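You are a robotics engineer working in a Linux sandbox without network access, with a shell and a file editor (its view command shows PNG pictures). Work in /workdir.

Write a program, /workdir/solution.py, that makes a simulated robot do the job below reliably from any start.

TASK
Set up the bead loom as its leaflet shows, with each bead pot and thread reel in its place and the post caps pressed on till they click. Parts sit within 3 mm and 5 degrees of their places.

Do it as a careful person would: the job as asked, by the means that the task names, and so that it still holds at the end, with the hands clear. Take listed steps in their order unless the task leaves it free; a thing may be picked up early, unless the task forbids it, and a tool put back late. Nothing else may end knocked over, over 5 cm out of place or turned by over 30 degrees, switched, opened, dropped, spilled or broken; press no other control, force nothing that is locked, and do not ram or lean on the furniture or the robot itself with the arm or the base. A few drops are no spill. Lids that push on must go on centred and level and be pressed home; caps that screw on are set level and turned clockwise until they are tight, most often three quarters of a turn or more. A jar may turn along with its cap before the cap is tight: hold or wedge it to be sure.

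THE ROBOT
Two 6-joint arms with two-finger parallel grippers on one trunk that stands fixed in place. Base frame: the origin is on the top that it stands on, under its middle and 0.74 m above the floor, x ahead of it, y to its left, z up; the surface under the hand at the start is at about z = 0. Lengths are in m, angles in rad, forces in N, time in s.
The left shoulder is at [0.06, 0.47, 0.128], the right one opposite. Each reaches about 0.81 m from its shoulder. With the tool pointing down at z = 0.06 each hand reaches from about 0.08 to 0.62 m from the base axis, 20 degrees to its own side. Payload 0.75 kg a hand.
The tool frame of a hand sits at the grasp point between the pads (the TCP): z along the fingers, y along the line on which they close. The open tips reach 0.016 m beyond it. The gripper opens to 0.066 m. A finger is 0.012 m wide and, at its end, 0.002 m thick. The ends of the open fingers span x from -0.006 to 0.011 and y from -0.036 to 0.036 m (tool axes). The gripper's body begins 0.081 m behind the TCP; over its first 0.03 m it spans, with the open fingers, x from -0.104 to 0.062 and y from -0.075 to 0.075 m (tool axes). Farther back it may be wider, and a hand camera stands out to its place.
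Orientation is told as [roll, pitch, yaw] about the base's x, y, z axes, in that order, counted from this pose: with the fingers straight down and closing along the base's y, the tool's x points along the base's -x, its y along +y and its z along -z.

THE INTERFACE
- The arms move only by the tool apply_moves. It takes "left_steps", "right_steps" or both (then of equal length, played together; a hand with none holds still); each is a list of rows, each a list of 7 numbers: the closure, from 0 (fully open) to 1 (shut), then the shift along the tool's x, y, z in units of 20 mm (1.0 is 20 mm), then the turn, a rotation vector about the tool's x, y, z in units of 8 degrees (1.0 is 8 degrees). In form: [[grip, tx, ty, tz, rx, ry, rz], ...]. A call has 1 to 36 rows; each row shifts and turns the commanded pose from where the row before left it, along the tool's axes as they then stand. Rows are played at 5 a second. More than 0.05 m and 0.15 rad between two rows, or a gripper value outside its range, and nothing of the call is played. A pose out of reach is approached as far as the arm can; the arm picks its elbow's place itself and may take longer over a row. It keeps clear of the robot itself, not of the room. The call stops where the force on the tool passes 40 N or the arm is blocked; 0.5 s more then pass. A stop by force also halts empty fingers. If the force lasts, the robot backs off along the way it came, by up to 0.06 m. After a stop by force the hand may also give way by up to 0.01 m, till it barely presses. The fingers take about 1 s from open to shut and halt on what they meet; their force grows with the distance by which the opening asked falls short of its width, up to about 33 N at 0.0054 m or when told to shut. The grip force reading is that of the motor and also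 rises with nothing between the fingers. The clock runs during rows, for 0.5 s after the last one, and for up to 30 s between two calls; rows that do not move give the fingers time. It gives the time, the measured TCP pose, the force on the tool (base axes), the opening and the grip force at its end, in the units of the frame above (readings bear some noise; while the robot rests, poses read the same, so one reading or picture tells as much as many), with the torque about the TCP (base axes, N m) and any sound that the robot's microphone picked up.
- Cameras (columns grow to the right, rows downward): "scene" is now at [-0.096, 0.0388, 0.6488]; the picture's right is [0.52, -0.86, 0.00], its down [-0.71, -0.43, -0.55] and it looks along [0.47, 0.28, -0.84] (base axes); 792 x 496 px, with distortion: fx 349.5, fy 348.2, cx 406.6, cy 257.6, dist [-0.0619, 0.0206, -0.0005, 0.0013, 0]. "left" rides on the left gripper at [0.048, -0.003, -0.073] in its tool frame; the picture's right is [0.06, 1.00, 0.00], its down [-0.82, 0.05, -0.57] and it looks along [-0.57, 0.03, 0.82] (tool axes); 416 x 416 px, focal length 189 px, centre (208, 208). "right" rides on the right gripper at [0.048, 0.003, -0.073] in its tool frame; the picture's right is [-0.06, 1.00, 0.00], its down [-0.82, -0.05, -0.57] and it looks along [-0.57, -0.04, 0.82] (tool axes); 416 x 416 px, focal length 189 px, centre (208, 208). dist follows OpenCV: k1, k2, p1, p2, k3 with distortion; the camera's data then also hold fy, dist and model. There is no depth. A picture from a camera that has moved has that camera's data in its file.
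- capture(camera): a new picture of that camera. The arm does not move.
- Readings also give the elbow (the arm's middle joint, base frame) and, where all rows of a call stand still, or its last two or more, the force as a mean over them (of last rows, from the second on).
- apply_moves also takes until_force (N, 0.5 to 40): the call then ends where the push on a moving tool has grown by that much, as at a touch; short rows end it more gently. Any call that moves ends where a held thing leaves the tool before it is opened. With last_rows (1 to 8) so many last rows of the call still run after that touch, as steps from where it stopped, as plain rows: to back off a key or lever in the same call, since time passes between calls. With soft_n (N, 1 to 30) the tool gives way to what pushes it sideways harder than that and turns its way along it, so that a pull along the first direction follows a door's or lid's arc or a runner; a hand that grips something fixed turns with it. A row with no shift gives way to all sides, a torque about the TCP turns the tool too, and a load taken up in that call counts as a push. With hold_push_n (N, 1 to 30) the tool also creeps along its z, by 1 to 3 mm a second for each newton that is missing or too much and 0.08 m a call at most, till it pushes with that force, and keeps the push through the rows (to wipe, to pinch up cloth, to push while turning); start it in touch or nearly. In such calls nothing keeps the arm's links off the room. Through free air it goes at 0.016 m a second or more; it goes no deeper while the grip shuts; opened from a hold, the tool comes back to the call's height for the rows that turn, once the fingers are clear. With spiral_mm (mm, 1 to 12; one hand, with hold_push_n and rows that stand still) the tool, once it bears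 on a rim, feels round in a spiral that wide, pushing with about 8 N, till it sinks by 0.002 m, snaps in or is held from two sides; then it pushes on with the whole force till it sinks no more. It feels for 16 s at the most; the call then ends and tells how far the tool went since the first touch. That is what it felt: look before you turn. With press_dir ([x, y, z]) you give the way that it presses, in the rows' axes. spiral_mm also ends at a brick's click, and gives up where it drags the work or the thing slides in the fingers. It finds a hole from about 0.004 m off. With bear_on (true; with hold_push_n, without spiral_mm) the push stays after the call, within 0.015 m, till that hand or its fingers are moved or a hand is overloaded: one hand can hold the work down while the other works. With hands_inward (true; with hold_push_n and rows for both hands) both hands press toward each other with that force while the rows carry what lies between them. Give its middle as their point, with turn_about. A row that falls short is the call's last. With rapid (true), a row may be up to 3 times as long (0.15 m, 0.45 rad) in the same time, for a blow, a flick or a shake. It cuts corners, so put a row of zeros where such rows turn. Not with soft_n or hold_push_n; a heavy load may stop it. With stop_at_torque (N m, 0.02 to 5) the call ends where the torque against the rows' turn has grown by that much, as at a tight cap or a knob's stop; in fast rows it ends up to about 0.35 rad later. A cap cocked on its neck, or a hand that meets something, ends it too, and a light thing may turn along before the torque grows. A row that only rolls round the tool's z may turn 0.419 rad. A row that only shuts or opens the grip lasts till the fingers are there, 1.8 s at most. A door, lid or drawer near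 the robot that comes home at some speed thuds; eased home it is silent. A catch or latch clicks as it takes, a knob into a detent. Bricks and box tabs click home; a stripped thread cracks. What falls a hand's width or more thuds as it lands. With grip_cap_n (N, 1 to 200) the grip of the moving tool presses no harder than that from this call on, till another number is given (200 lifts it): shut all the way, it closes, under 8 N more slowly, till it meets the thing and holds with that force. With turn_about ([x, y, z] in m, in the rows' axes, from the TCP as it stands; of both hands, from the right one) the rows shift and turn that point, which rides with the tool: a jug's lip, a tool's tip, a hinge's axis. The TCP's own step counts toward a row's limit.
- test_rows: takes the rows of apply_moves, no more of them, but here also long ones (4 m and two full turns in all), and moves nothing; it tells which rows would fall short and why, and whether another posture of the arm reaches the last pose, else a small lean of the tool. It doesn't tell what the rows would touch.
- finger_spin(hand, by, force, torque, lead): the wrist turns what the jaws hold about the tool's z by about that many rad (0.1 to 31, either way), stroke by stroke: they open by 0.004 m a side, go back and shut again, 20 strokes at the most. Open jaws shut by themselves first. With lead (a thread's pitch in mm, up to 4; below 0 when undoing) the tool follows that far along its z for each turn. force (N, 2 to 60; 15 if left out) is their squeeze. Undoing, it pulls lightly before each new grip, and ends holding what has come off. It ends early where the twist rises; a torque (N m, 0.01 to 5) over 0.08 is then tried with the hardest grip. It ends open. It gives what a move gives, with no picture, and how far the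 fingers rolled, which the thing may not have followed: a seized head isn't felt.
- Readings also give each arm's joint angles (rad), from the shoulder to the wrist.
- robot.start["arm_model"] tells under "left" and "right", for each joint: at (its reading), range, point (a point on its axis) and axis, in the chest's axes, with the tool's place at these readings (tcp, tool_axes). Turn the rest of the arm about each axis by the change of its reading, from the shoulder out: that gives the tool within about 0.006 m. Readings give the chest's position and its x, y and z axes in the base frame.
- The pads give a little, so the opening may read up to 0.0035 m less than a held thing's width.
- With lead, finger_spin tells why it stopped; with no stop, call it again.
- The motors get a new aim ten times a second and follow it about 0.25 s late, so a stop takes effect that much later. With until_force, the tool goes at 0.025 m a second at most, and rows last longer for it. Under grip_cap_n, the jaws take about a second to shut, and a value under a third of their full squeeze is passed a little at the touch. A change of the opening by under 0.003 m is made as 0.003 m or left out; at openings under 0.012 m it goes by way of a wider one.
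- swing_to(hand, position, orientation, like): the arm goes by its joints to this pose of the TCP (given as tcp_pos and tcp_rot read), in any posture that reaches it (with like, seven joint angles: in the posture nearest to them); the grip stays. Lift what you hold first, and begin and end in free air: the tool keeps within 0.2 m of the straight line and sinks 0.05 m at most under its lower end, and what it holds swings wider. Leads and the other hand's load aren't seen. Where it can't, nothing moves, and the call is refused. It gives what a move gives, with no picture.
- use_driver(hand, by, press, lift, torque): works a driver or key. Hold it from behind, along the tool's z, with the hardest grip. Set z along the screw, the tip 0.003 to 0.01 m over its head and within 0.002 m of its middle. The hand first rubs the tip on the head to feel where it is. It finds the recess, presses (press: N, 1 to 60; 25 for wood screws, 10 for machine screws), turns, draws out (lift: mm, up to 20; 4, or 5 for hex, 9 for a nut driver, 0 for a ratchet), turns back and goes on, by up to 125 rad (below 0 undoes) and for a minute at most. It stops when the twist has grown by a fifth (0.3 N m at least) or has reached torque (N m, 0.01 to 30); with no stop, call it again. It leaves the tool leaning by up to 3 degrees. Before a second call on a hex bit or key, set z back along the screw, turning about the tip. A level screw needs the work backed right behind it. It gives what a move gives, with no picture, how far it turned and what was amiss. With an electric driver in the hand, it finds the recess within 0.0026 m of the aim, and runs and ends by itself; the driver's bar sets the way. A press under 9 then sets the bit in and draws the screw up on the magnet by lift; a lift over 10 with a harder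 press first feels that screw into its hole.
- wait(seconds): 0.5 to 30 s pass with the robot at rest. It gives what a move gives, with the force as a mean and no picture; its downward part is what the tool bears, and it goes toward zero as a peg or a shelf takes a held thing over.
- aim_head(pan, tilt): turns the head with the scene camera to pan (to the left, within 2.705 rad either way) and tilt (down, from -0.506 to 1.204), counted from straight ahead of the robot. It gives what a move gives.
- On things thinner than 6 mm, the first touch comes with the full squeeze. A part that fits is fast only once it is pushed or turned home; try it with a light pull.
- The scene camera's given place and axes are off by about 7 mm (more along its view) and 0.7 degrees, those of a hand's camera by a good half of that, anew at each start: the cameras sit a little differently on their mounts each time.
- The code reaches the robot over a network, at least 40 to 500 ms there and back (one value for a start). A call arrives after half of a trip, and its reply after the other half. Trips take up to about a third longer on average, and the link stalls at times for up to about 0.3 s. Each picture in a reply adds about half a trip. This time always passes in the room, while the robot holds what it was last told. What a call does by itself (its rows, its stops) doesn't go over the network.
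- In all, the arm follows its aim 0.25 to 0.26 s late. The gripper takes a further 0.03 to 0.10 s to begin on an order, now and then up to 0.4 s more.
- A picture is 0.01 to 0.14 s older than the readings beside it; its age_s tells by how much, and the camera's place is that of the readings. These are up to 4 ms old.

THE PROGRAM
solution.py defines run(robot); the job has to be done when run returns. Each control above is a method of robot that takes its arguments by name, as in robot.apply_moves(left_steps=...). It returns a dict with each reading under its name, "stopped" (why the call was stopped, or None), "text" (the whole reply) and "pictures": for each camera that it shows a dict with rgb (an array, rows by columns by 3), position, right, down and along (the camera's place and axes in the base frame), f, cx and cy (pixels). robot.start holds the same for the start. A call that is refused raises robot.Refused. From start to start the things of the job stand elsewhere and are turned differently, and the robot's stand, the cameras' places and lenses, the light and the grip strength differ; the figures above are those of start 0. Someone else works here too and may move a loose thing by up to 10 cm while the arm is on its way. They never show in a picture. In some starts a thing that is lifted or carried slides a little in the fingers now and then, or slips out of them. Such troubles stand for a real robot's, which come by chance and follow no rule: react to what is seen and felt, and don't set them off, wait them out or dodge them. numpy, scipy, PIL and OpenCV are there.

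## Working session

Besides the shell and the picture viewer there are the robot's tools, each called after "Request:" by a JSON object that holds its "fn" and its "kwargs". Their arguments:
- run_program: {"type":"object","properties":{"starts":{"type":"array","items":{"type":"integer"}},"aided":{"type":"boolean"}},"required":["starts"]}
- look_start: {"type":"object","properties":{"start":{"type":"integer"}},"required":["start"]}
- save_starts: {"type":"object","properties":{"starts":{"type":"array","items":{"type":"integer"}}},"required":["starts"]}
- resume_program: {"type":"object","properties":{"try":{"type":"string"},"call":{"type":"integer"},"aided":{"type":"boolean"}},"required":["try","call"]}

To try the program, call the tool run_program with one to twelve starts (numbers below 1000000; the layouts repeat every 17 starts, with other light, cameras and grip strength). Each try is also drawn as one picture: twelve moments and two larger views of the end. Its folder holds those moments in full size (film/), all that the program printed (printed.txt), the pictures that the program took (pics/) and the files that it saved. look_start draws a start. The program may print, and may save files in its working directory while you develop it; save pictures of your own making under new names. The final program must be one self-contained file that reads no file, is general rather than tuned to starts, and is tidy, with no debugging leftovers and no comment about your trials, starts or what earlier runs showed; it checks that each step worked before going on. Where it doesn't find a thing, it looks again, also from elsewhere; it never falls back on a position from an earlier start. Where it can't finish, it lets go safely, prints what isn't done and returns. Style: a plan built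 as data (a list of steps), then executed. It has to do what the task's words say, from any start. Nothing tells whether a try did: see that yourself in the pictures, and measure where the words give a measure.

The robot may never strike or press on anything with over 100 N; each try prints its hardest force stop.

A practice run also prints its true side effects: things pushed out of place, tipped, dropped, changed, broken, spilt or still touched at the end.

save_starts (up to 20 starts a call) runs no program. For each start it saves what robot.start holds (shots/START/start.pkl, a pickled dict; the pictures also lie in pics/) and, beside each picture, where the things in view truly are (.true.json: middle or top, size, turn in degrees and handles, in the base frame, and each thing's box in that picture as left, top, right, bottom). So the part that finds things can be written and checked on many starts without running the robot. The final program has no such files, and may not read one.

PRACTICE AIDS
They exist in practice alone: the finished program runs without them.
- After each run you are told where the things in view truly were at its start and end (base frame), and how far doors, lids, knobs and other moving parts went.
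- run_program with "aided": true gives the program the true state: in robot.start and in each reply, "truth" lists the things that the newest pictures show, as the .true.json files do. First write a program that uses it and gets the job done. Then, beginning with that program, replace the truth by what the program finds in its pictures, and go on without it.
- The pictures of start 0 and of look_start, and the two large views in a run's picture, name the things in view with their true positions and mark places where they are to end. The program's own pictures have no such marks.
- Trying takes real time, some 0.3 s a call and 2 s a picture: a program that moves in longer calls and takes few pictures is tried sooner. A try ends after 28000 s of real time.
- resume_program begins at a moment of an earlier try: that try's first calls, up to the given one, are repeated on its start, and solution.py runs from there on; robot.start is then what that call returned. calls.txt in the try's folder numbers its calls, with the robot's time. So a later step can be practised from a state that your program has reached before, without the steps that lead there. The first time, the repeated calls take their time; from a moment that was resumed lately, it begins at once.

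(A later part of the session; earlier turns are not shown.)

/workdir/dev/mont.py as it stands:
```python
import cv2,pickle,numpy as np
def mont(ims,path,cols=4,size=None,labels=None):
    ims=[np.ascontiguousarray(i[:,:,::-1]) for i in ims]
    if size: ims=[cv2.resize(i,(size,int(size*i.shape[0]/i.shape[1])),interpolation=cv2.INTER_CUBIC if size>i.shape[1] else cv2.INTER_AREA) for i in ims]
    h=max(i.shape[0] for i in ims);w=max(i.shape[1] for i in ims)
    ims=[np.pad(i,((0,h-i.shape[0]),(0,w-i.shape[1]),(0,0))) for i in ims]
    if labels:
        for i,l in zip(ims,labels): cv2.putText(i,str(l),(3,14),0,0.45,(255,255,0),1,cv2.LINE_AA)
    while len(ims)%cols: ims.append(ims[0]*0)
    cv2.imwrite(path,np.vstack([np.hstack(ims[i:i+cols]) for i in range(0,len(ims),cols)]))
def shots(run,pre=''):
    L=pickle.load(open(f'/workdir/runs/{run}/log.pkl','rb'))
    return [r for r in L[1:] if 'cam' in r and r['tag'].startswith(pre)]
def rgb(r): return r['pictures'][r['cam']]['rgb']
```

```bash
cd /workdir && cat src/h_moves.py src/i_job.py; cat dev/hooks.py dev/build.py dev/load.py
```

```text
# ---------------------------------------------------------------- choosing moves

PICK_ROLLS = (0.0, 0.22, -0.22, 0.44, -0.44)
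RELAY_COST = 2.5


@dataclass(eq=False)
class Load(Body):
    """A part in the hand; its pose is in the tool frame."""
    grip: Grip = None


@dataclass
class Move:
    """A part taken up and put down with one grip."""
    part: Body
    pick: Hold
    put: Hold
    rest: float = 0.0       # the cost of what is left to do where it doesn't end in the part's place

    @property
    def cost(self):
        return self.pick.cost + self.put.cost + self.rest


def cheapest(options):
    return min(options, key=lambda option: option.cost)


class Planner:
    """Chooses the hand, the grip and, where one grip won't do, a stop on the table."""

    def __init__(self, bench):
        self.bench, self.failed = bench, []

    def hold(self, arm, grip, pose, obstacles, rolls=(0.0,)):
        return best_hold(arm, grip, like_poses(grip.kind, pose), obstacles, rolls, [hold.tool for hold in self.failed if hold.arm is arm])

    def free_spots(self, part):
        """Spots on the table where the part could stand, the roomiest first."""
        obstacles = self.bench.obstacles(part)
        spots = np.mgrid[0.14:0.46:0.025, -0.2:0.5:0.025].reshape(2, -1).T
        room = np.array([obstacles.gaps(np.array([[x, y, 0.005], [x, y, 0.03]])).min() for x, y in spots])
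        return [spots[number] for number in np.argsort(-room) if room[number] > part.kind.half[:2].min() + 0.016]

    def relay(self, best, part, picks, puts):
        """A move cheaper than `best`, if there is one, that stands the part where another grip or the other hand takes it on."""
        kind, obstacles = part.kind, self.bench.obstacles(part)
        picks, puts = (sorted((hold for hold in holds if hold.arm), key=lambda hold: hold.cost)[:4] for holds in (picks, puts))
        if not picks or not puts or best.cost < RELAY_COST + picks[0].cost + puts[0].cost + 1:
            return best
        for (x, y), yaw in itertools.product(self.free_spots(part), [0] if kind.round else np.arange(6) * np.pi / 6):
            pose = kind.standing(x, y, yaw)
            rest = RELAY_COST + min(put.cost + self.hold(put.arm, put.grip, pose, obstacles).cost for put in puts)
            if rest + picks[0].cost < best.cost and self.bench.is_free(Body(kind, pose), part, 0.016):
                best = cheapest([best, *(Move(part, pick, self.hold(pick.arm, pick.grip, pose, obstacles), rest) for pick in picks)])
            if best.cost < RELAY_COST + picks[0].cost + puts[0].cost + 1:
                break
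        return best

    def move(self, step, arm=None, load=None):
        """The move that brings the load, or one of the loose parts, to the step's place or nearer to it, with the least risk."""
        bench, kind, options = self.bench, step.kind, []
        ways = [(hand, Grip(kind, axis, lean)) for hand in bench.arms for axis in GRIPS[kind.shape][1] for lean in LEANS]
        for part in [load] if load else [part for part in bench.loose if part.kind is kind]:
            obstacles = bench.obstacles(part)
            picks = [Hold(0, arm, load.grip)] if load else [self.hold(*way, part.pose, obstacles, PICK_ROLLS) for way in ways]
            puts = [self.hold(*way, bench.goal(step), obstacles) for way in ways]
            direct = [Move(part, pick, self.hold(arm, load.grip, bench.goal(step), obstacles) if load else put) for pick, put in zip(picks, puts)]
            options.append((cheapest(direct), picks, puts))
        if not options:
            raise Setback(f"no {step.part} is in sight")
        best = cheapest(move for move, _, _ in options)
        for move, picks, puts in options:
            best = self.relay(best, move.part, picks, puts)
        if not np.isfinite(best.cost):
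            raise Setback(f"no way was found to bring the {step.part} to its place")
        return best


def path_through(arm, stations):
    """Tool poses a row apart that lead by the joints from station to station, never lower than the straight way."""
    chain, poses = arm.chain, []
    for start, end in zip(stations, stations[1:]):
        first, last = chain.angles(start), chain.angles(end)
        count = int(np.ceil(max(length(end[:3, 3] - start[:3, 3]) / 0.035, length(last - first) / 0.125, 1)))
        for share in np.arange(1, count + 1) / count:
            pose = chain.pose(first + share * (last - first))
            pose = shifted(pose, max(start[2, 3] + share * (end[2, 3] - start[2, 3]) - pose[2, 3], 0) * UP)
            outward = about_z(chain.angles(pose)[0])[:, 0]
            pushed = (shifted(pose, out * outward) for out in np.arange(0, 0.15, 0.004))
            poses.append(next((pose for pose in pushed if chain.leftmost(chain.angles(pose)) < arm.wall), pose))
    return poses


def clear_path(arm, goal, obstacles, load=None):
    """A path to the goal that keeps the hand and its load (a body in the tool frame) clear of things."""
    chain, start = arm.chain, arm.target
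    points = hand_points(round(arm.width / MM))[0]
    if load:
        points = np.vstack([points, *(carry(load.pose, solid.corners) for solid in load.solids)])

    def clearance(poses):
        return min(obstacles.gaps(carry(pose, points)).min() for pose in poses)

    def drawn_in(pose, share):
        angles = chain.angles(pose)
        return chain.pose(angles + share * (np.r_[angles[0], -0.2, 1.7, 0, 1.6, angles[5]] - angles))
    enough, best = min(0.025, 0.9 * clearance([start, goal])), (-np.inf, None)
    for share in (0, 0.3, 0.6, 1):
        path = path_through(arm, [start, drawn_in(start, share), drawn_in(goal, share), goal] if share else [start, goal])
        best = max(best, (clearance(path), path), key=lambda option: option[0])
        if best[0] >= enough:
            break
    return best[1]


# ---------------------------------------------------------------- the job

CORNERS = [(a * 145, b * 46) for a in BOTH for b in BOTH]
PLAN = [
    Step("red pot", (-56, -26, 14), 6),
    Step("white pot", (0, -26, 14), 6),
    Step("blue pot", (56, -26, 14), 6),
    Step("black reel", (-35, 36, 19), 26.7),
    Step("yellow reel", (35, 36, 19), 26.7),
    *[Step("comb", (side * 102, 0, 30), 11.7) for side in BOTH],
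    *[Step("post", (x, y, 32), 12.2) for x, y in CORNERS],
    *[Step("roller", (side * 145, 0, 40.7), 26.7) for side in BOTH],
    *[Step("cap", (x, y, 64), 8, clicks=True) for x, y in CORNERS],
]
MOST_ACTIONS, MOST_SETBACKS = 20, 6       # for one step


class Job:
    def __init__(self, robot, plan):
        self.bench = Bench(robot, plan)
        self.planner = Planner(self.bench)
        self.active, self.load, self.clicked = None, None, []

    # ------------------------------------------------------------ getting about

    def travel(self, arm, goal):
        if self.active not in (None, arm):
            self.park(self.active)
        self.active = arm
        arm.anchor()
        arm.follow(*((pose, 0.045) for pose in clear_path(arm, goal, self.bench.obstacles(), self.load)))

    def park(self, arm):
        self.travel(arm, frame(TOOL_DOWN, (0.27, arm.chain.shoulder[1], 0.27)))
        self.active = arm if self.load else None

    def withdraw(self):
        """Takes the working hand up and out of the way from wherever it has got to."""
        arm = self.active
        if arm:
            if self.load and arm.width < self.load.grip.width / 2:
                self.load = None
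            if not self.load and arm.closure == 1:
                arm.grip(arm.width + 0.012)
            pose = arm.pose
            arm.follow((shifted(pose, lift_of(self.load.kind, pose @ self.load.pose)) if self.load else backed(pose), 0.015), may_stop=True)
            self.park(arm)

    def survey(self):
        self.withdraw()
        self.bench.survey(self.load and self.load.kind)

    def calibrate(self, arm):
        """Looks at the loom from postures that differ as much as the arm's reach allows."""
        bench, chain, obstacles = self.bench, arm.chain, self.bench.obstacles()
        poses = []
        for x, yaw, lean, height in itertools.product((-0.11, 0, 0.11), np.arange(-3, 3.1, 0.5), (-0.6, -0.3, 0, 0.3), (0.15, 0.2)):
            rotation, spot = about_z(yaw) @ about_y(lean) @ TOOL_DOWN, carry(bench.calibration.loom_pose(), (x, 0, 0))
            sight = rotation @ unit(np.array([-0.35, 0, 1]))
            pose = frame(rotation, spot + sight * (height - spot[2]) / sight[2])
            if arm.margin(pose) > 0.12 and abs(chain.angles(pose)[5]) < 1.8 and obstacles.crowding(pose, WIDEST) == 0:
                poses.append(pose)
        angles, taken, good = np.reshape([chain.angles(pose) for pose in poses], (-1, 6)) * [2, 2, 2, 1, 1, 0.5], [], 0
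        while good < 3 and len(taken) < min(5, len(poses)):
            apart = np.linalg.norm(angles[:, None] - (angles[taken] if taken else angles.mean(0)), axis=2).min(1)
            taken.append(apart.argmax() if taken else apart.argmin())
            self.travel(arm, poses[taken[-1]])
            good += self.look_at_loom(arm) is not None
        if poses and not good:
            raise Setback(f"the {arm.side} hand does not see the loom")

    def prepare(self):
        for arm in self.bench.arms:
            self.park(arm)
        self.survey()
        for arm in self.bench.arms:
            self.calibrate(arm)
        self.survey()

    def look_at_loom(self, arm):
        """Brings the loom's pose and the load's up to date. Gives the view, if the loom is in it."""
        view, tool = arm.look()
        seen = self.bench.learn_loom(view, lambda: tool() @ arm.mount, [Body(self.load.kind, tool() @ self.load.pose)] if self.load else [])
        if self.load:
            self.bench.fit_load(view, tool(), self.load)
        log_view("loom", view, ([Body(self.load.kind, tool() @ self.load.pose)] if self.load else []) + self.bench.assembly(), [], "seen %s" % seen)  #D
        return view if seen else None

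    # ------------------------------------------------------------ handling a part

    def check_load(self, arm):
        if arm.width < self.load.grip.width / 2:
            raise Setback(f"the {self.load.kind.name} has slipped out of the fingers")

    def pick(self, part, hold):
        """Takes the part up, unless it turns out to lie so differently that the move has to be planned anew."""
        bench, arm, kind = self.bench, hold.arm, part.kind
        arm.set_opening(WIDEST)
        self.travel(arm, backed(hold.tool))
        for shift in (0.014, 0.005):
            bench.spot(arm, part, shift)
            planned, obstacles = hold, bench.obstacles(part)
            poses = [pose for pose in like_poses(kind, part.pose) if length(difference(pose, planned.part)[3:]) < 0.35]
            hold = best_hold(arm, planned.grip, poses, obstacles, (planned.roll,))
            if hold.cost > planned.cost + 2 or length(hold.part[:3, 3] - planned.part[:3, 3]) > 0.025:
                return arm.follow((backed(arm.target), 0.03))
            near = backed(hold.tool, part.at[2] + np.abs(part.pose[2, :3]) @ kind.half + 0.035)
            if arm.target[2, 3] > near[2, 3] + 0.015:
                arm.follow((backed(hold.tool, near[2, 3] + 0.025), 0.025))
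                arm.set_opening(obstacles.widest_opening(hold.tool, hold.grip.width))
                arm.follow((near, 0.008))
        arm.creep(*(backed(hold.tool, hold.tool[2, 3] + height) for height in (0.016, 0.006, 0)))
        offset = carry(inverse(arm.pose), part.at) - carry(inverse(hold.tool), part.at)
        arm.grip(0)
        log("gripped width %.1f off %s" % (arm.width / MM, mm(difference(arm.pose, hold.tool))))  #D
        grip = min((Grip(kind, axis, hold.grip.lean) for axis in GRIPS[kind.shape][1]), key=lambda grip: abs(grip.width - 0.0007 - arm.width))
        if not -0.0045 < arm.width - grip.width < 0.003:
            raise Setback(f"the fingers have not closed on the {kind.name} as they should")
        self.load = Load(kind, shifted(inverse(grip.tool()), offset * [1, 0, 1]), grip)
        bench.loose.remove(part)
        arm.follow((shifted(hold.tool, lift_of(kind, hold.part)), 0.02))
        self.check_load(arm)

    def let_go(self, arm):
        arm.grip(self.bench.obstacles().widest_opening(arm.pose, self.load.grip.width))
        self.load, pose = None, arm.pose
        arm.follow((backed(pose, pose[2, 3] + 0.05), 0.015), (backed(pose), 0.03))

    def stand_on_table(self, hold):
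        arm, load = hold.arm, self.load
        self.travel(arm, shifted(hold.tool, lift_of(load.kind, hold.part)))
        self.check_load(arm)
        view, tool = arm.look()
        self.bench.fit_load(view, tool(), load)
        tool = hold.part @ inverse(load.pose)
        arm.follow((shifted(tool, 0.035 * UP), 0.015))
        arm.creep(shifted(tool, 0.02 * UP), shifted(tool, 0.01 * UP))
        arm.touch(-0.02 * UP, 6)
        log("stood", mm(difference(arm.pose, tool)))  #D
        self.bench.loose.append(Body(load.kind, load.kind.standing(*(arm.pose @ load.pose)[:2, 3], yaw_of(hold.part))))
        self.let_go(arm)

    def insert(self, hold, step):
        bench, arm, load, depth = self.bench, hold.arm, self.load, step.depth * MM
        like = inverse(bench.goal(step)) @ hold.part

        def tool(height):
            return shifted(bench.goal(step) @ like @ inverse(load.pose), height * UP)

        def error():
            return difference(arm.pose @ load.pose, bench.goal(step) @ like)

        def look():
            self.check_load(arm)
            if not self.look_at_loom(arm):
                raise Setback("the loom is not where it was")
        self.travel(arm, tool(lift_of(step.kind, hold.part)[2]))
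        look()
        for _ in range(3):
            arm.anchor()
            arm.follow((tool(depth + 0.035), 0.015))
            arm.creep(tool(depth + 0.019), tool(depth + 0.009))
            look()
            arm.creep(tool(depth + 0.005), tool(depth + 0.0015))
            log("at entry", mm(error()))  #D
            if step.clicks:
                arm.touch(-(error()[2] + 0.002) * UP, 5)
                log("touched", mm(error()), arm.force, truth_near(bench.goal(step)))  #D
                break
            arm.follow((nudged(tool(depth - 0.006), arm.bias), 0.002))
            log("entered", mm(error()), arm.force)  #D
            bench.calibration.loosen("loom", [0.0007, 0.0007, 0.004])
            if error()[2] > depth - 0.003:
                arm.press(8, -UP, spiral_mm=3)
                log("spiral", mm(error()), arm.force, [v for k, v in arm.reply.items() if "went" in k])  #D
                bench.calibration.loosen("loom", [0.002, 0.002, 0.01])
            if error()[2] < depth - 0.003:
                break
            arm.follow((shifted(arm.pose, 0.03 * UP), 0.01))
        else:
            raise Setback(f"the {step.part} does not go in")
        if arm.aim_known:
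            arm.follow((nudged(tool(-0.002), arm.bias), 0.003))
        elif not step.clicks:
            arm.touch(-(max(error()[2], 0) + 0.008) * UP, 6)
        log("home", mm(error()), arm.force, arm.sounds)  #D
        if error()[2] > 0.003 and not step.clicks:
            raise Setback(f"the {step.part} does not go home")
        self.let_go(arm)
        log("let go", truth_near(bench.goal(step)))  #D
        bench.done.append(step)
        view = self.look_at_loom(arm)
        if view:
            bench.misfit(view, step, step.clicks * depth)

    def press_home(self, step):
        """Presses on the part's top with the shut fingertips till it clicks."""
        bench, arm = self.bench, self.active
        rotation = arm.target[:3, :3]

        def tool(height):
            return frame(rotation, bench.goal(step)[:3, 3] + (step.kind.half[2] + height) * UP - rotation @ FINGERTIP)
        arm.anchor()
        arm.grip(0)
        arm.follow((tool(0.04), 0.015))
        arm.creep(tool(0.024), tool(0.013))
        heard = len(arm.sounds)
        for newtons in (15, 22, 30):
            arm.press(newtons, -UP, rows=8)
            log("pressed", newtons, mm(difference(arm.pose, tool(0))), arm.force, arm.sounds[heard:], truth_near(bench.goal(step)))  #D
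            if arm.sounds[heard:]:
                break
        arm.follow((backed(arm.pose, arm.pose[2, 3] + 0.02), 0.01))
        arm.set_opening(WIDEST)
        arm.follow((backed(arm.target), 0.02))
        self.clicked.append(step)
        view = self.look_at_loom(arm)
        if view:
            bench.misfit(view, step, step.depth * MM)

    # ------------------------------------------------------------ steps

    def is_done(self, step):
        return step in (self.clicked if step.clicks else self.bench.done)

    def advance(self, step):
        """Does the next thing that the step needs."""
        if step in self.bench.done:
            return self.press_home(step)
        move = self.planner.move(step, self.active, self.load)
        log_move(step, move, self.load)  #D
        hold = move.put if self.load else move.pick
        try:
            if not self.load:
                self.pick(move.part, hold)
            elif move.rest:
                self.stand_on_table(hold)
            else:
                self.insert(hold, step)
        except Setback:
            self.planner.failed.append(hold)
            raise

    def carry_out(self, step):
        setbacks, stale = 0, False
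        for _ in range(MOST_ACTIONS):
            try:
                if stale:
                    self.survey()
                    stale = False
                self.advance(step)
            except Setback as setback:
                print(f"{step}: {setback}")
                log("SETBACK", setback)  #D
                setbacks, stale = setbacks + 1, True
            if self.is_done(step):
                return
            if setbacks == MOST_SETBACKS:
                break
        raise Setback(f"the {step.part} did not get to its place")


def run(robot):
    robot = Logged(robot)  #D
    job = Job(robot, PLAN)
    watch(job)  #D
    try:
        for arm in job.bench.arms:
            arm.learn_mount(robot.start["pictures"][arm.side])
        job.prepare()
        for step in PLAN:
            job.carry_out(step)
    except Setback as setback:
        print("Giving up:", setback)
    except Exception:  #D
        log_crash()  #D
    job.withdraw()
    log_end()  #D
# development logging; exec'd at the top of the dev build
import os, pickle, time as _time
_LOG={'file':None,'n':0,'robot':None,'job':None,'calls':[], 'truth':None}
def mm(v):
    v=np.asarray(v,float); return '['+' '.join('%.1f'%(x*1000) for x in v[:3])+(' | '+' '.join('%.1f'%np.degrees(x) for x in v[3:]) if len(v)>3 else '')+']'
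def log(*a):
    if _LOG['robot'] is None: return
    if _LOG['file'] is None: _LOG['file']=open('log.txt','w')
    r=_LOG['robot']; print('%4d c%d'%(r.clock,r.count),*a,file=_LOG['file'],flush=True)
class Logged:
    def __init__(s,robot):
        s._r=robot; s.start=robot.start; s.Refused=robot.Refused; s.clock=0; s.count=0; _LOG['robot']=s; s.dump=open('calls.pkl','wb')
        pickle.dump({k:v for k,v in robot.start.items() if k!='pictures'},s.dump)
    def __getattr__(s,name):
        def call(**k):
            s.count+=1
            r=getattr(s._r,name)(**k); s.clock=r.get('clock',s.clock)
            _LOG['now']=r.get('truth')
            if name=='capture': _LOG['truth']=r.get('truth')
            job=_LOG['job']
            pickle.dump((name,k,{a:b for a,b in r.items() if a not in('pictures',)},[a.aim.copy() for a in job.bench.arms] if job else None),s.dump); s.dump.flush()
            odd={a:b for a,b in r.items() if a=='heard' or 'reach' in a or 'leant' in a}
            if odd or r.get('stopped') and 'as was asked' not in r['stopped']: log('!!',name,(r.get('stopped') or '')[:110],odd)
            return r
        return call
def watch(job): _LOG['job']=job
def _overlay(view,bodies,others,zoom):
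    im=view.rgb.copy(); edge=cv2.morphologyEx(view.hidden,cv2.MORPH_GRADIENT,np.ones((2,2),np.uint8))>0; im[edge]=(0,0,255)
    im=cv2.resize(im,None,fx=zoom,fy=zoom,interpolation=cv2.INTER_CUBIC)
    o=Outline(view,bodies,others,3.0)
    if len(o.points):
        px=o.pixels(view.pose,[b.pose for b in bodies]); off,q=o.match(px,2)
        for p,f,k in zip(px,off,q):
            cv2.circle(im,tuple(np.rint(((p+0.5)*zoom-0.5)*4).astype(int).tolist()),3,(0,255,0) if k>0.3 and abs(f)<1 else (255,0,255),-1,cv2.LINE_AA,2)
    return im
def _truth_error(b):
    T=[t for t in _LOG['truth'] or [] if b.kind.shape in t['name'] and ('cap' in t['name'])==(b.kind.shape=='cap')]
    if not T: return ''
    t=min(T,key=lambda t:length(np.array(t['centre'])[:2]-b.at[:2])); d=b.at-np.array(t['centre'])
    if b.kind is LOOM: d[2]=0
    return '%s err %s %.1f'%(b.kind.name,mm(d),0 if b.kind.round else np.degrees(wrapped(yaw_of(b.pose)-np.radians(t['yaw']),np.pi)))
def _save(tag,view,bodies,others,im):
    os.makedirs('v',exist_ok=True); _LOG['n']+=1; name='%03d_%s'%(_LOG['n'],tag)
    cv2.imwrite('v/%s.jpg'%name,im[:,:,::-1],[cv2.IMWRITE_JPEG_QUALITY,85])
    job=_LOG['job']
    pickle.dump(dict(png=cv2.imencode('.png',view.rgb)[1],hidden=cv2.imencode('.png',view.hidden)[1],pose=view.pose,told=view.told_pose,focal=view.focal,centre=view.centre,dist=view.dist,
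        bodies=[(b.kind.name,b.pose) for b in bodies],others=[(b.kind.name,b.pose) for b in others],truth=_LOG['truth'],state=job.bench.calibration.state.copy(),
        tool=job.active.pose if job.active else None,width=job.active.width if job.active else None),open('v/%s.pkl'%name,'wb'))
    return name
def log_view(tag,view,bodies,others,text):
    if _LOG['robot'] is None: return
    name=_save(tag,view,bodies,others,_overlay(view,bodies,others,1.5))
    log(name,text,'; '.join(_truth_error(b) for b in bodies[:1]+[b for b in bodies[1:2] if b.kind is LOOM]))
def log_survey(bench,view,wanted):
    if _LOG['robot'] is None: return
    im=_overlay(view,bench.things(),[],1.5)
    for k in bench.clutter: cv2.line(im,*[tuple(np.int32(1.5*view.project(k.pose[:3,3]+a*k.half[2]*UP)).tolist()) for a in BOTH],(255,255,0))
    log(_save('survey',view,bench.things(),[],im),'missing',[k.name for k in wanted],'leaflets',len(bench.leaflets),'merits',' '.join('%s:%.2f'%(p.kind.shape,getattr(p,'merit',0)) for p in bench.loose[-4:]),'cpu %.0f'%_time.process_time())
    if _LOG['truth']: log('   ','; '.join(_truth_error(b) for b in bench.things()[:1]+bench.loose[:3]))
def log_move(step,m,load=None):
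    if load: log('-- put','RELAY at %s'%mm(m.put.part[:3,3]) if m.rest else 'final','cost %.1f'%m.put.cost)
    else: log('==',step,'RELAY to %s'%mm(m.put.part[:3,3]) if m.rest else 'final',m.pick.arm.side,'from',mm(m.part.at),'axis',m.pick.grip.axis,'lean %.0f roll %.2f cost %.1f %.1f %.1f'%(np.degrees(m.pick.grip.lean),m.pick.roll,m.pick.cost,m.put.cost,m.rest),'cpu %.0f'%_time.process_time())
def truth_near(pose):
    T=[t for t in _LOG.get('now') or [] if length(np.array(t['centre'])-pose[:3,3])<0.02]
    return ' '.join('%s %s yaw %.0f z %s'%(t['name'].split()[-1],t['centre'],t['yaw'],t['foot_top_z']) for t in T)
def log_crash():
    import traceback; log('CRASH',traceback.format_exc()); print('CRASH',traceback.format_exc().splitlines()[-1])
def log_end():
    job=_LOG['job']; log('END done',len(job.bench.done),'clicked',len(job.clicked),'cpu %.0f'%_time.process_time())
import glob,sys
src=''.join(open(f).read() for f in sorted(glob.glob('/workdir/src/[a-z]_*.py')))
if 'final' in sys.argv:
    src=''.join(l for l in src.splitlines(True) if not l.rstrip().endswith('#D'))
else:
    src+='\n\n'+open('/workdir/dev/hooks.py').read()
    for extra in sys.argv[1:]: src+='\n\n'+open(extra).read()
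open('/workdir/solution.py','w').write(src); compile(src,'solution.py','exec'); print(len(src.splitlines()),'lines')
import glob, sys, pickle, time
sys.path.insert(0,'/workdir/dev')
from mont import *
for _f in sorted(glob.glob('/workdir/src/[a-z]_*.py')):
    exec(compile(open(_f).read(),_f,'exec'))
np.set_printoptions(precision=2,suppress=True,linewidth=200)
def draw(view,bodies,others=(),zoom=2,crop=None,match=2):
    im=cv2.resize(view.rgb,None,fx=zoom,fy=zoom,interpolation=cv2.INTER_CUBIC)
    o=Outline(view,bodies,others,3.0/zoom*1.5)
    if len(o.points):
        px=o.pixels(view.pose,[b.pose for b in bodies]); off,q=o.match(px,match)
        for p,f,k in zip(px,off,q):
            cv2.circle(im,tuple(np.rint(((p+0.5)*zoom-0.5)*4).astype(int).tolist()),3,(0,255,0) if k>0.3 and abs(f)<1 else (255,0,255),-1,cv2.LINE_AA,2)
    if crop is not None:
        x0,y0,x1,y1=[int(max(0,c*zoom)) for c in crop]; im=im[y0:y1,x0:x1]
    return im
def truth_pose(t): return upright(*t['centre'][:2],t['foot_top_z'][0],np.radians(t['yaw']))
def truth_kind(n):
    for k in('cap','post','comb','roller'):
        if k in n: return KINDS[k]
    return KINDS.get(n.split()[0]+' '+n.split()[-1])
def truth_body(t):
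    k=truth_kind(t['name'])
    return Body(k,upright(*t['centre'],np.radians(t['yaw']))) if k else Body(LOOM,LOOM.standing(*t['centre'][:2],np.radians(t['yaw'])))
def start_of(s): return pickle.load(open(f'/workdir/shots/{s}/start.pkl','rb'))
def truth_of(s):
    import json
    d=json.load(open(glob.glob(f'/workdir/shots/{s}/pics/*scene*.true.json')[0]))
    return d if isinstance(d,list) else [v for v in d.values() if isinstance(v,list)][0]
exec(open('/workdir/dev/hooks.py').read())
ALLK=dict(KINDS,loom=LOOM,leaflet=LEAFLET)
def load_view(run,n):
    d=pickle.load(open(glob.glob('/workdir/runs/%s/v/%03d_*.pkl'%(run,n))[0],'rb')); T=d['told']
    v=View(dict(rgb=cv2.imdecode(d['png'],1),f=d['focal'][0],fy=d['focal'][1],cx=d['centre'][0]+.5,cy=d['centre'][1]+.5,dist=d['dist'],right=T[:3,0],down=T[:3,1],along=T[:3,2],position=T[:3,3]),d['pose'])
    v.hidden=cv2.imdecode(d['hidden'],0)
    return v,[Body(ALLK[k],p) for k,p in d['bodies']],[Body(ALLK[k],p) for k,p in d['others']],d
def views_of(run,tag): return [int(os.path.basename(f)[:3]) for f in sorted(glob.glob('/workdir/runs/%s/v/*_%s.pkl'%(run,tag)))]
```

View /workdir/start0/pics/000_scene.png

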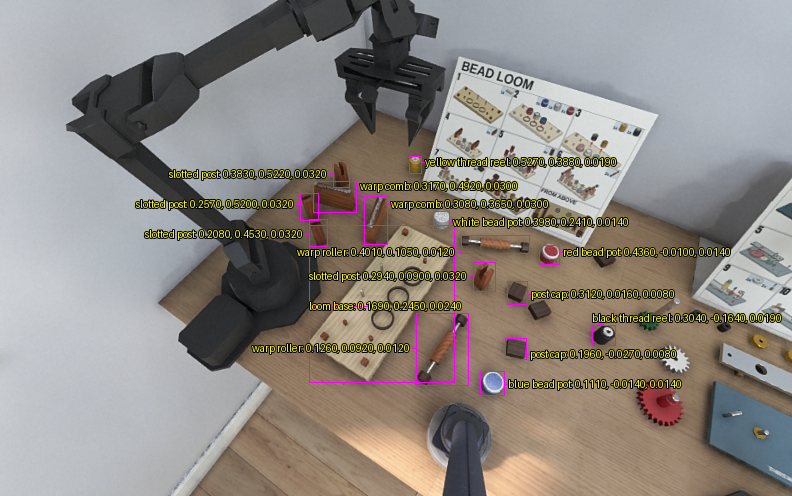

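```bash
cd /workdir && ls runs | tail -20; cat dev/ed.py; cat dev/t11.py; cat dev/vm.py; cat runs/013_start20/log.txt | tail -90 | cut -c1-220
```

```text
010_start12
010_start15
010_start9
011_start12
011_start15
011_start9
012_start12
012_start13
012_start15
012_start2
012_start9
013_start18
013_start19
013_start20
013_start21
013_start22
013_start23
013_start24
013_start25
014_start3
def sub(path,old,new,count=1):
    path='/workdir/src/'+path if '/' not in path else path
    s=open(path).read(); assert old in s,(path,old); open(path,'w').write(s.replace(old,new,count))
def between(path,start,end,new):
    path='/workdir/src/'+path if '/' not in path else path
    s=open(path).read(); i=s.index(start); j=s.index(end,i) if end else len(s); open(path,'w').write(s[:i]+new+s[j:])
A,B,C,D,E,F,G,H,I='a_geometry.py b_shapes.py c_vision.py d_finder.py e_arm.py f_room.py g_bench.py h_moves.py i_job.py'.split()
exec(open('/workdir/dev/load.py').read())
class Fake:
    def __init__(s,n): s.start=start_of(n)
    def aim_head(s,**k): pass
    def capture(s,camera): return s.start
def bench_of(n):
    job=Job(Fake(n),PLAN); job.bench.survey(); return job
if __name__=='__main__':
  for n in map(int,sys.argv[1:]):
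    t=time.process_time(); job=bench_of(n); b=job.bench; out=[]
    for step in PLAN:
        for k in range(4):
            try: m=job.planner.move(step)
            except Setback as e: out.append('%s %s: %s'%(step.kind.shape,step.place[:2],str(e)[:6])); break
            if m.rest or m.pick.cost>4 or m.put.cost>3: out.append('%s(%d,%d)%s %s l%.0f r%.2f %.0f/%.0f/%.0f'%(step.kind.shape,*(m.part.at[:2]*1000),' RELAY' if m.rest else '',m.pick.arm.side[0],np.degrees(m.pick.grip.lean),m.pick.roll,m.pick.cost,m.put.cost,m.rest))
            if m.rest: m.part.pose=m.put.part
            else: b.loose.remove(m.part); break
        b.done.append(step)
    print(n,'wall %.3f cpu %.0f'%(b.arms[0].wall,time.process_time()-t),'; '.join(out),flush=True)
import sys,glob,cv2,numpy as np
sys.path.insert(0,'/workdir/dev')
from mont import mont
# usage: vm.py cols size run:n,n run:n ...
ims=[];lab=[]
for a in sys.argv[3:]:
    run,ns=a.split(':')
    for n in ns.split(','):
        f=glob.glob('/workdir/runs/%s/v/%03d_*.jpg'%(run,int(n)))[0]; ims.append(cv2.imread(f)[:,:,::-1]); lab.append(run+' '+n)
mont(ims,'/workdir/tmp/a.png',int(sys.argv[1]),int(sys.argv[2]) or None,lab)
 720 c382 pressed 30 [2.6 -0.3 5.3 | -0.4 -1.0 0.2] [-1.0, 1.6, 1.7] [] cap [0.227, 0.357, 0.086] yaw -93 z [0.072, 0.099]
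 722 c385 097_loom seen True loom err [-0.6 -0.7 0.0] -0.4
 722 c385 098_check support 0.59 off [1.3 -0.3 -0.5 | 0.1 -0.0 0.0] cap err [-4.4 -0.2 -2.5] -0.3
 722 c385 == cap at -145, 46 mm final left from [129.4 -55.2 8.0] axis x lean 24 roll 0.00 cost 1.5 1.0 0.0 cpu 53
 733 c389 099_spot merit 0.92 support 0.98 moved [1.1 -1.0 -1.5 | 0.0 0.0 -0.5] cap err [0.5 -1.1 -1.5] 0.9
 736 c392 100_spot merit 0.71 support 0.78 moved [0.3 0.4 -0.2 | 0.0 0.0 -0.3] cap err [0.8 -0.8 -1.8] 0.7
 739 c393   creep [2.5 0.9 1.0 | 0.2 -0.2 0.4] bias [0.0 0.0 0.0 | 0.0 0.0 0.0]
 741 c394   creep [0.2 0.3 0.6 | 0.3 -0.3 -0.1] bias [-2.0 -0.8 -0.8 | -0.1 0.2 -0.3]
 742 c395   creep [0.6 -0.1 -0.5 | -0.3 -0.1 -0.3] bias [-2.2 -1.0 -1.4 | -0.4 0.4 -0.3]
 744 c396 gripped width 33.1 off [-0.1 0.6 -1.0 | -0.2 0.3 -0.3]
 746 c397 -- put final cost 1.0
 750 c399 held first 0.55 best 0.63 change [-0.0 0.0 1.6 | -0.0 0.1 0.0]
 750 c399 101_loom seen True cap err [-1.0 -0.7 0.4] 0.4; loom err [-0.3 -0.5 0.0] -0.3
 754 c401   creep [-0.7 -0.4 1.2 | 0.1 -0.0 -0.1] bias [0.0 0.0 0.0 | 0.0 0.0 0.0]
 755 c402   creep [1.3 -0.9 -0.8 | 0.0 -0.1 -0.1] bias [0.6 0.3 -1.0 | -0.1 0.0 0.0]
 755 c403 held first 0.57 best 0.66 change [-0.5 0.0 0.7 | -0.0 0.1 0.0]
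 755 c403 102_loom seen True cap err [-0.9 -0.6 -0.7] -0.5; loom err [-0.2 -0.5 0.0] -0.3
 757 c404   creep [0.8 -0.6 0.4 | 0.0 -0.0 -0.2] bias [-0.4 1.1 -0.3 | -0.1 0.1 0.1]
 758 c405   creep [-0.3 0.1 0.4 | 0.1 0.1 -0.0] bias [-1.1 1.5 -0.7 | -0.1 0.1 0.3]
 758 c405 at entry [-0.3 0.1 9.9 | 0.1 0.1 -0.0]
 760 c406 touched [-1.5 0.7 6.7 | 0.2 0.3 0.1] [-2.1, 1.1, -0.7] cap [0.314, 0.355, 0.09] yaw -92 z [0.082, 0.099]
 760 c406 home [-1.5 0.7 6.7 | 0.2 0.3 0.1] [-2.1, 1.1, -0.7] []
 763 c408 let go cap [0.314, 0.355, 0.084] yaw -92 z [0.076, 0.092]
 763 c409 103_loom seen True loom err [-0.2 -0.5 0.0] -0.2
 763 c409 104_check support 0.51 off [-0.3 0.8 3.7 | -0.1 -0.0 0.0] cap err [0.1 -0.6 2.7] -0.2
 770 c413   creep [-0.3 0.9 1.2 | 0.1 -0.2 0.2] bias [0.0 0.0 0.0 | 0.0 0.0 0.0]
 771 c414   creep [-0.5 0.1 1.1 | -0.0 -0.1 -0.0] bias [0.3 -0.7 -0.9 | -0.1 0.2 -0.1]
 774 c415 !! apply_moves  {'heard': 'snap'}
 774 c415 pressed 15 [0.4 -0.4 3.1 | -0.4 -0.5 -0.1] [2.1, -0.3, 15.6] ['snap'] cap [0.314, 0.354, 0.083] yaw -92 z [0.074, 0.092]
 777 c418 105_loom seen True loom err [-0.2 -0.5 0.0] -0.2
 777 c418 106_check support 0.64 off [-0.3 0.6 -0.2 | -0.1 -0.1 -0.0] cap err [0.1 -0.8 -0.2] -0.2
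 777 c418 == cap at 145, -46 mm final right from [505.7 -150.1 8.0] axis y lean -12 roll 0.00 cost 0.3 2.3 0.0 cpu 54
 785 c422 107_spot merit 0.73 support 0.83 moved [-0.3 -1.6 -1.7 | 0.0 0.0 0.1] cap err [191.4 -506.7 -76.7] 11.1
 788 c425 108_spot merit 0.92 support 1.00 moved [0.6 1.7 -3.0 | 0.0 0.0 -0.4] cap err [192.0 -504.9 -79.7] 10.8
 791 c426   creep [-1.2 -2.0 -2.9 | -0.2 0.3 0.2] bias [0.0 0.0 0.0 | 0.0 0.0 0.0]
 792 c427   creep [-2.3 -0.5 -2.0 | -0.4 0.5 -0.2] bias [0.9 1.6 2.3 | 0.1 -0.2 -0.2]
 794 c428   creep [0.1 -0.3 1.5 | 0.0 -0.3 -0.1] bias [2.8 2.0 4.0 | 0.5 -0.6 0.0]
 795 c429 gripped width 29.0 off [0.2 -0.1 0.2 | 0.0 -0.3 -0.1]
 798 c430 -- put final cost 2.3
 801 c432 held first 0.66 best 0.74 change [-0.1 -0.0 -0.3 | -0.0 -0.9 0.0]
 801 c432 109_loom seen True cap err [-20.8 -291.3 39.9] -0.1; loom err [0.6 0.0 0.0] -0.1
 804 c434   creep [-3.1 -1.6 -2.4 | -0.4 0.1 -0.1] bias [0.0 0.0 0.0 | 0.0 0.0 0.0]
 806 c435   creep [-1.5 0.5 -0.7 | -0.5 0.1 -0.1] bias [2.4 1.2 1.9 | 0.3 -0.0 0.1]
 806 c436 held first 0.67 best 0.67 change [0.0 -0.0 -0.1 | -0.0 -0.0 0.0]
 806 c436 110_loom seen True cap err [-18.5 -288.6 14.7] -0.1; loom err [0.6 0.1 0.0] -0.1
 808 c437   creep [0.2 -0.9 -5.2 | -0.3 -0.0 0.2] bias [3.6 0.9 2.4 | 0.7 -0.1 0.2]
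 809 c438   creep [0.4 -0.5 -4.1 | -0.1 0.3 0.2] bias [3.4 1.5 5.6 | 0.9 -0.1 0.0]
 809 c438 at entry [0.3 -0.5 5.4 | -0.1 0.3 0.2]
 810 c439 touched [1.0 0.9 4.9 | 0.5 0.1 0.2] [1.1, 5.4, 3.7] 
 810 c439 home [1.0 0.9 4.9 | 0.5 0.1 0.2] [1.1, 5.4, 3.7] []
 814 c441 let go 
 814 c442 111_loom seen True loom err [0.7 0.1 0.0] -0.0
 814 c442 112_check support 0.69 off [0.3 0.5 0.1 | -0.5 0.1 -0.2] cap err [-16.1 -288.6 -1.9] -0.2
 820 c446   creep [-0.4 -2.5 -1.6 | -0.5 0.2 -0.1] bias [0.0 0.0 0.0 | 0.0 0.0 0.0]
 822 c447   creep [0.5 0.6 1.0 | -0.1 0.0 -0.1] bias [0.3 2.0 1.3 | 0.4 -0.1 0.1]
 824 c448 pressed 15 [1.1 3.3 2.4 | 1.2 -0.4 -0.2] [1.3, 2.9, 17.5] [] 
 827 c449 !! apply_moves  {'heard': 'snap'}
 827 c449 pressed 22 [1.7 5.4 2.1 | 2.5 -0.7 -0.2] [0.7, 1.8, 25.2] ['snap'] 
 829 c452 113_loom seen True loom err [0.8 0.2 0.0] -0.0
 829 c452 114_check support 0.67 off [0.7 0.0 -0.6 | -0.6 -0.0 -0.2] cap err [-15.6 -289.1 -2.6] -0.2
 829 c452 == cap at 145, 46 mm final left from [126.3 122.1 8.0] axis y lean 12 roll 0.00 cost 2.4 1.2 0.0 cpu 56
 841 c456 115_spot merit 0.85 support 0.92 moved [2.2 -0.8 -0.3 | 0.0 0.0 0.1] cap err [-100.5 -235.7 -77.3] -35.7
 845 c459 116_spot merit 0.87 support 0.94 moved [-0.2 0.1 -1.5 | 0.0 0.0 -0.5] cap err [-100.6 -235.7 -78.7] -36.2
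 847 c460   creep [-1.9 0.8 1.1 | 0.0 0.2 0.3] bias [0.0 0.0 0.0 | 0.0 0.0 0.0]
 849 c461   creep [0.1 0.6 -0.0 | 0.1 0.2 -0.1] bias [1.5 -0.6 -0.9 | -0.0 -0.2 -0.2]
 850 c462   creep [-0.7 0.3 -0.7 | 0.3 0.2 -0.2] bias [1.4 -1.1 -0.8 | -0.1 -0.3 -0.1]
 852 c463 gripped width 29.0 off [0.5 -1.5 -1.0 | -0.2 -0.1 -0.1]
 854 c464 -- put final cost 1.2
 860 c466 held first 0.86 best 0.86 change [-0.7 0.1 -0.4 | -0.0 -0.1 0.0]
 860 c466 117_loom seen True cap err [-11.0 -292.7 48.9] -0.2; loom err [1.0 0.1 0.0] -0.0
 863 c468   creep [-2.8 -0.3 0.6 | 0.2 0.5 -0.3] bias [0.0 0.0 0.0 | 0.0 0.0 0.0]
 865 c469   creep [-1.3 -1.1 -0.0 | -0.1 0.3 -0.3] bias [2.2 0.2 -0.5 | -0.2 -0.4 0.3]
 865 c470 held first 0.79 best 0.87 change [-0.5 0.0 0.7 | -0.0 -6.8 0.0]
 865 c470 118_loom seen True cap err [-10.1 -291.9 16.2] -0.2; loom err [0.9 0.1 0.0] -0.0
 867 c471   creep [1.9 1.2 -1.4 | -0.4 -0.1 0.7] bias [3.3 1.1 -0.5 | -0.1 -0.6 0.5]
 868 c472   creep [0.5 0.3 1.0 | -0.2 -0.0 0.4] bias [1.7 0.1 0.7 | 0.2 -0.5 0.0]
 868 c472 at entry [0.5 0.3 10.5 | -0.2 -0.0 0.4]
 870 c473 touched [0.6 -0.5 9.4 | -0.0 -0.2 0.2] [-5.2, 11.6, -2.8] 
 870 c473 home [0.6 -0.5 9.4 | -0.0 -0.2 0.2] [-5.2, 11.6, -2.8] ['snap']
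 874 c475 let go 
 874 c476 119_loom seen True loom err [0.9 0.1 0.0] -0.0
 874 c476 120_check support 0.66 off [1.3 0.2 3.9 | -0.0 0.2 -0.0] cap err [-7.9 -290.2 3.9] -0.1
 881 c480   creep [-1.5 0.4 -4.7 | 0.7 0.1 -0.3] bias [0.0 0.0 0.0 | 0.0 0.0 0.0]
 882 c481   creep [-0.0 -1.0 2.6 | -0.0 -0.0 -0.0] bias [1.2 -0.3 3.2 | -0.5 -0.1 0.2]
 885 c482 pressed 15 [1.2 -2.3 3.0 | -2.2 -1.1 0.1] [3.6, -10.5, 17.2] [] 
 887 c483 pressed 22 [1.6 -3.1 2.8 | -3.5 -1.8 0.2] [1.6, -8.3, 25.8] [] 
 890 c484 pressed 30 [1.9 -4.8 2.8 | -4.4 -2.4 0.2] [2.2, -8.8, 34.5] [] 
 892 c487 121_loom seen True loom err [0.9 0.1 0.0] -0.0
 892 c487 122_check support 0.90 off [-0.3 0.2 0.5 | -0.1 -0.0 0.1] cap err [-9.5 -290.2 0.5] 0.1
 899 c490 END done 17 clicked 4 cpu 58
```

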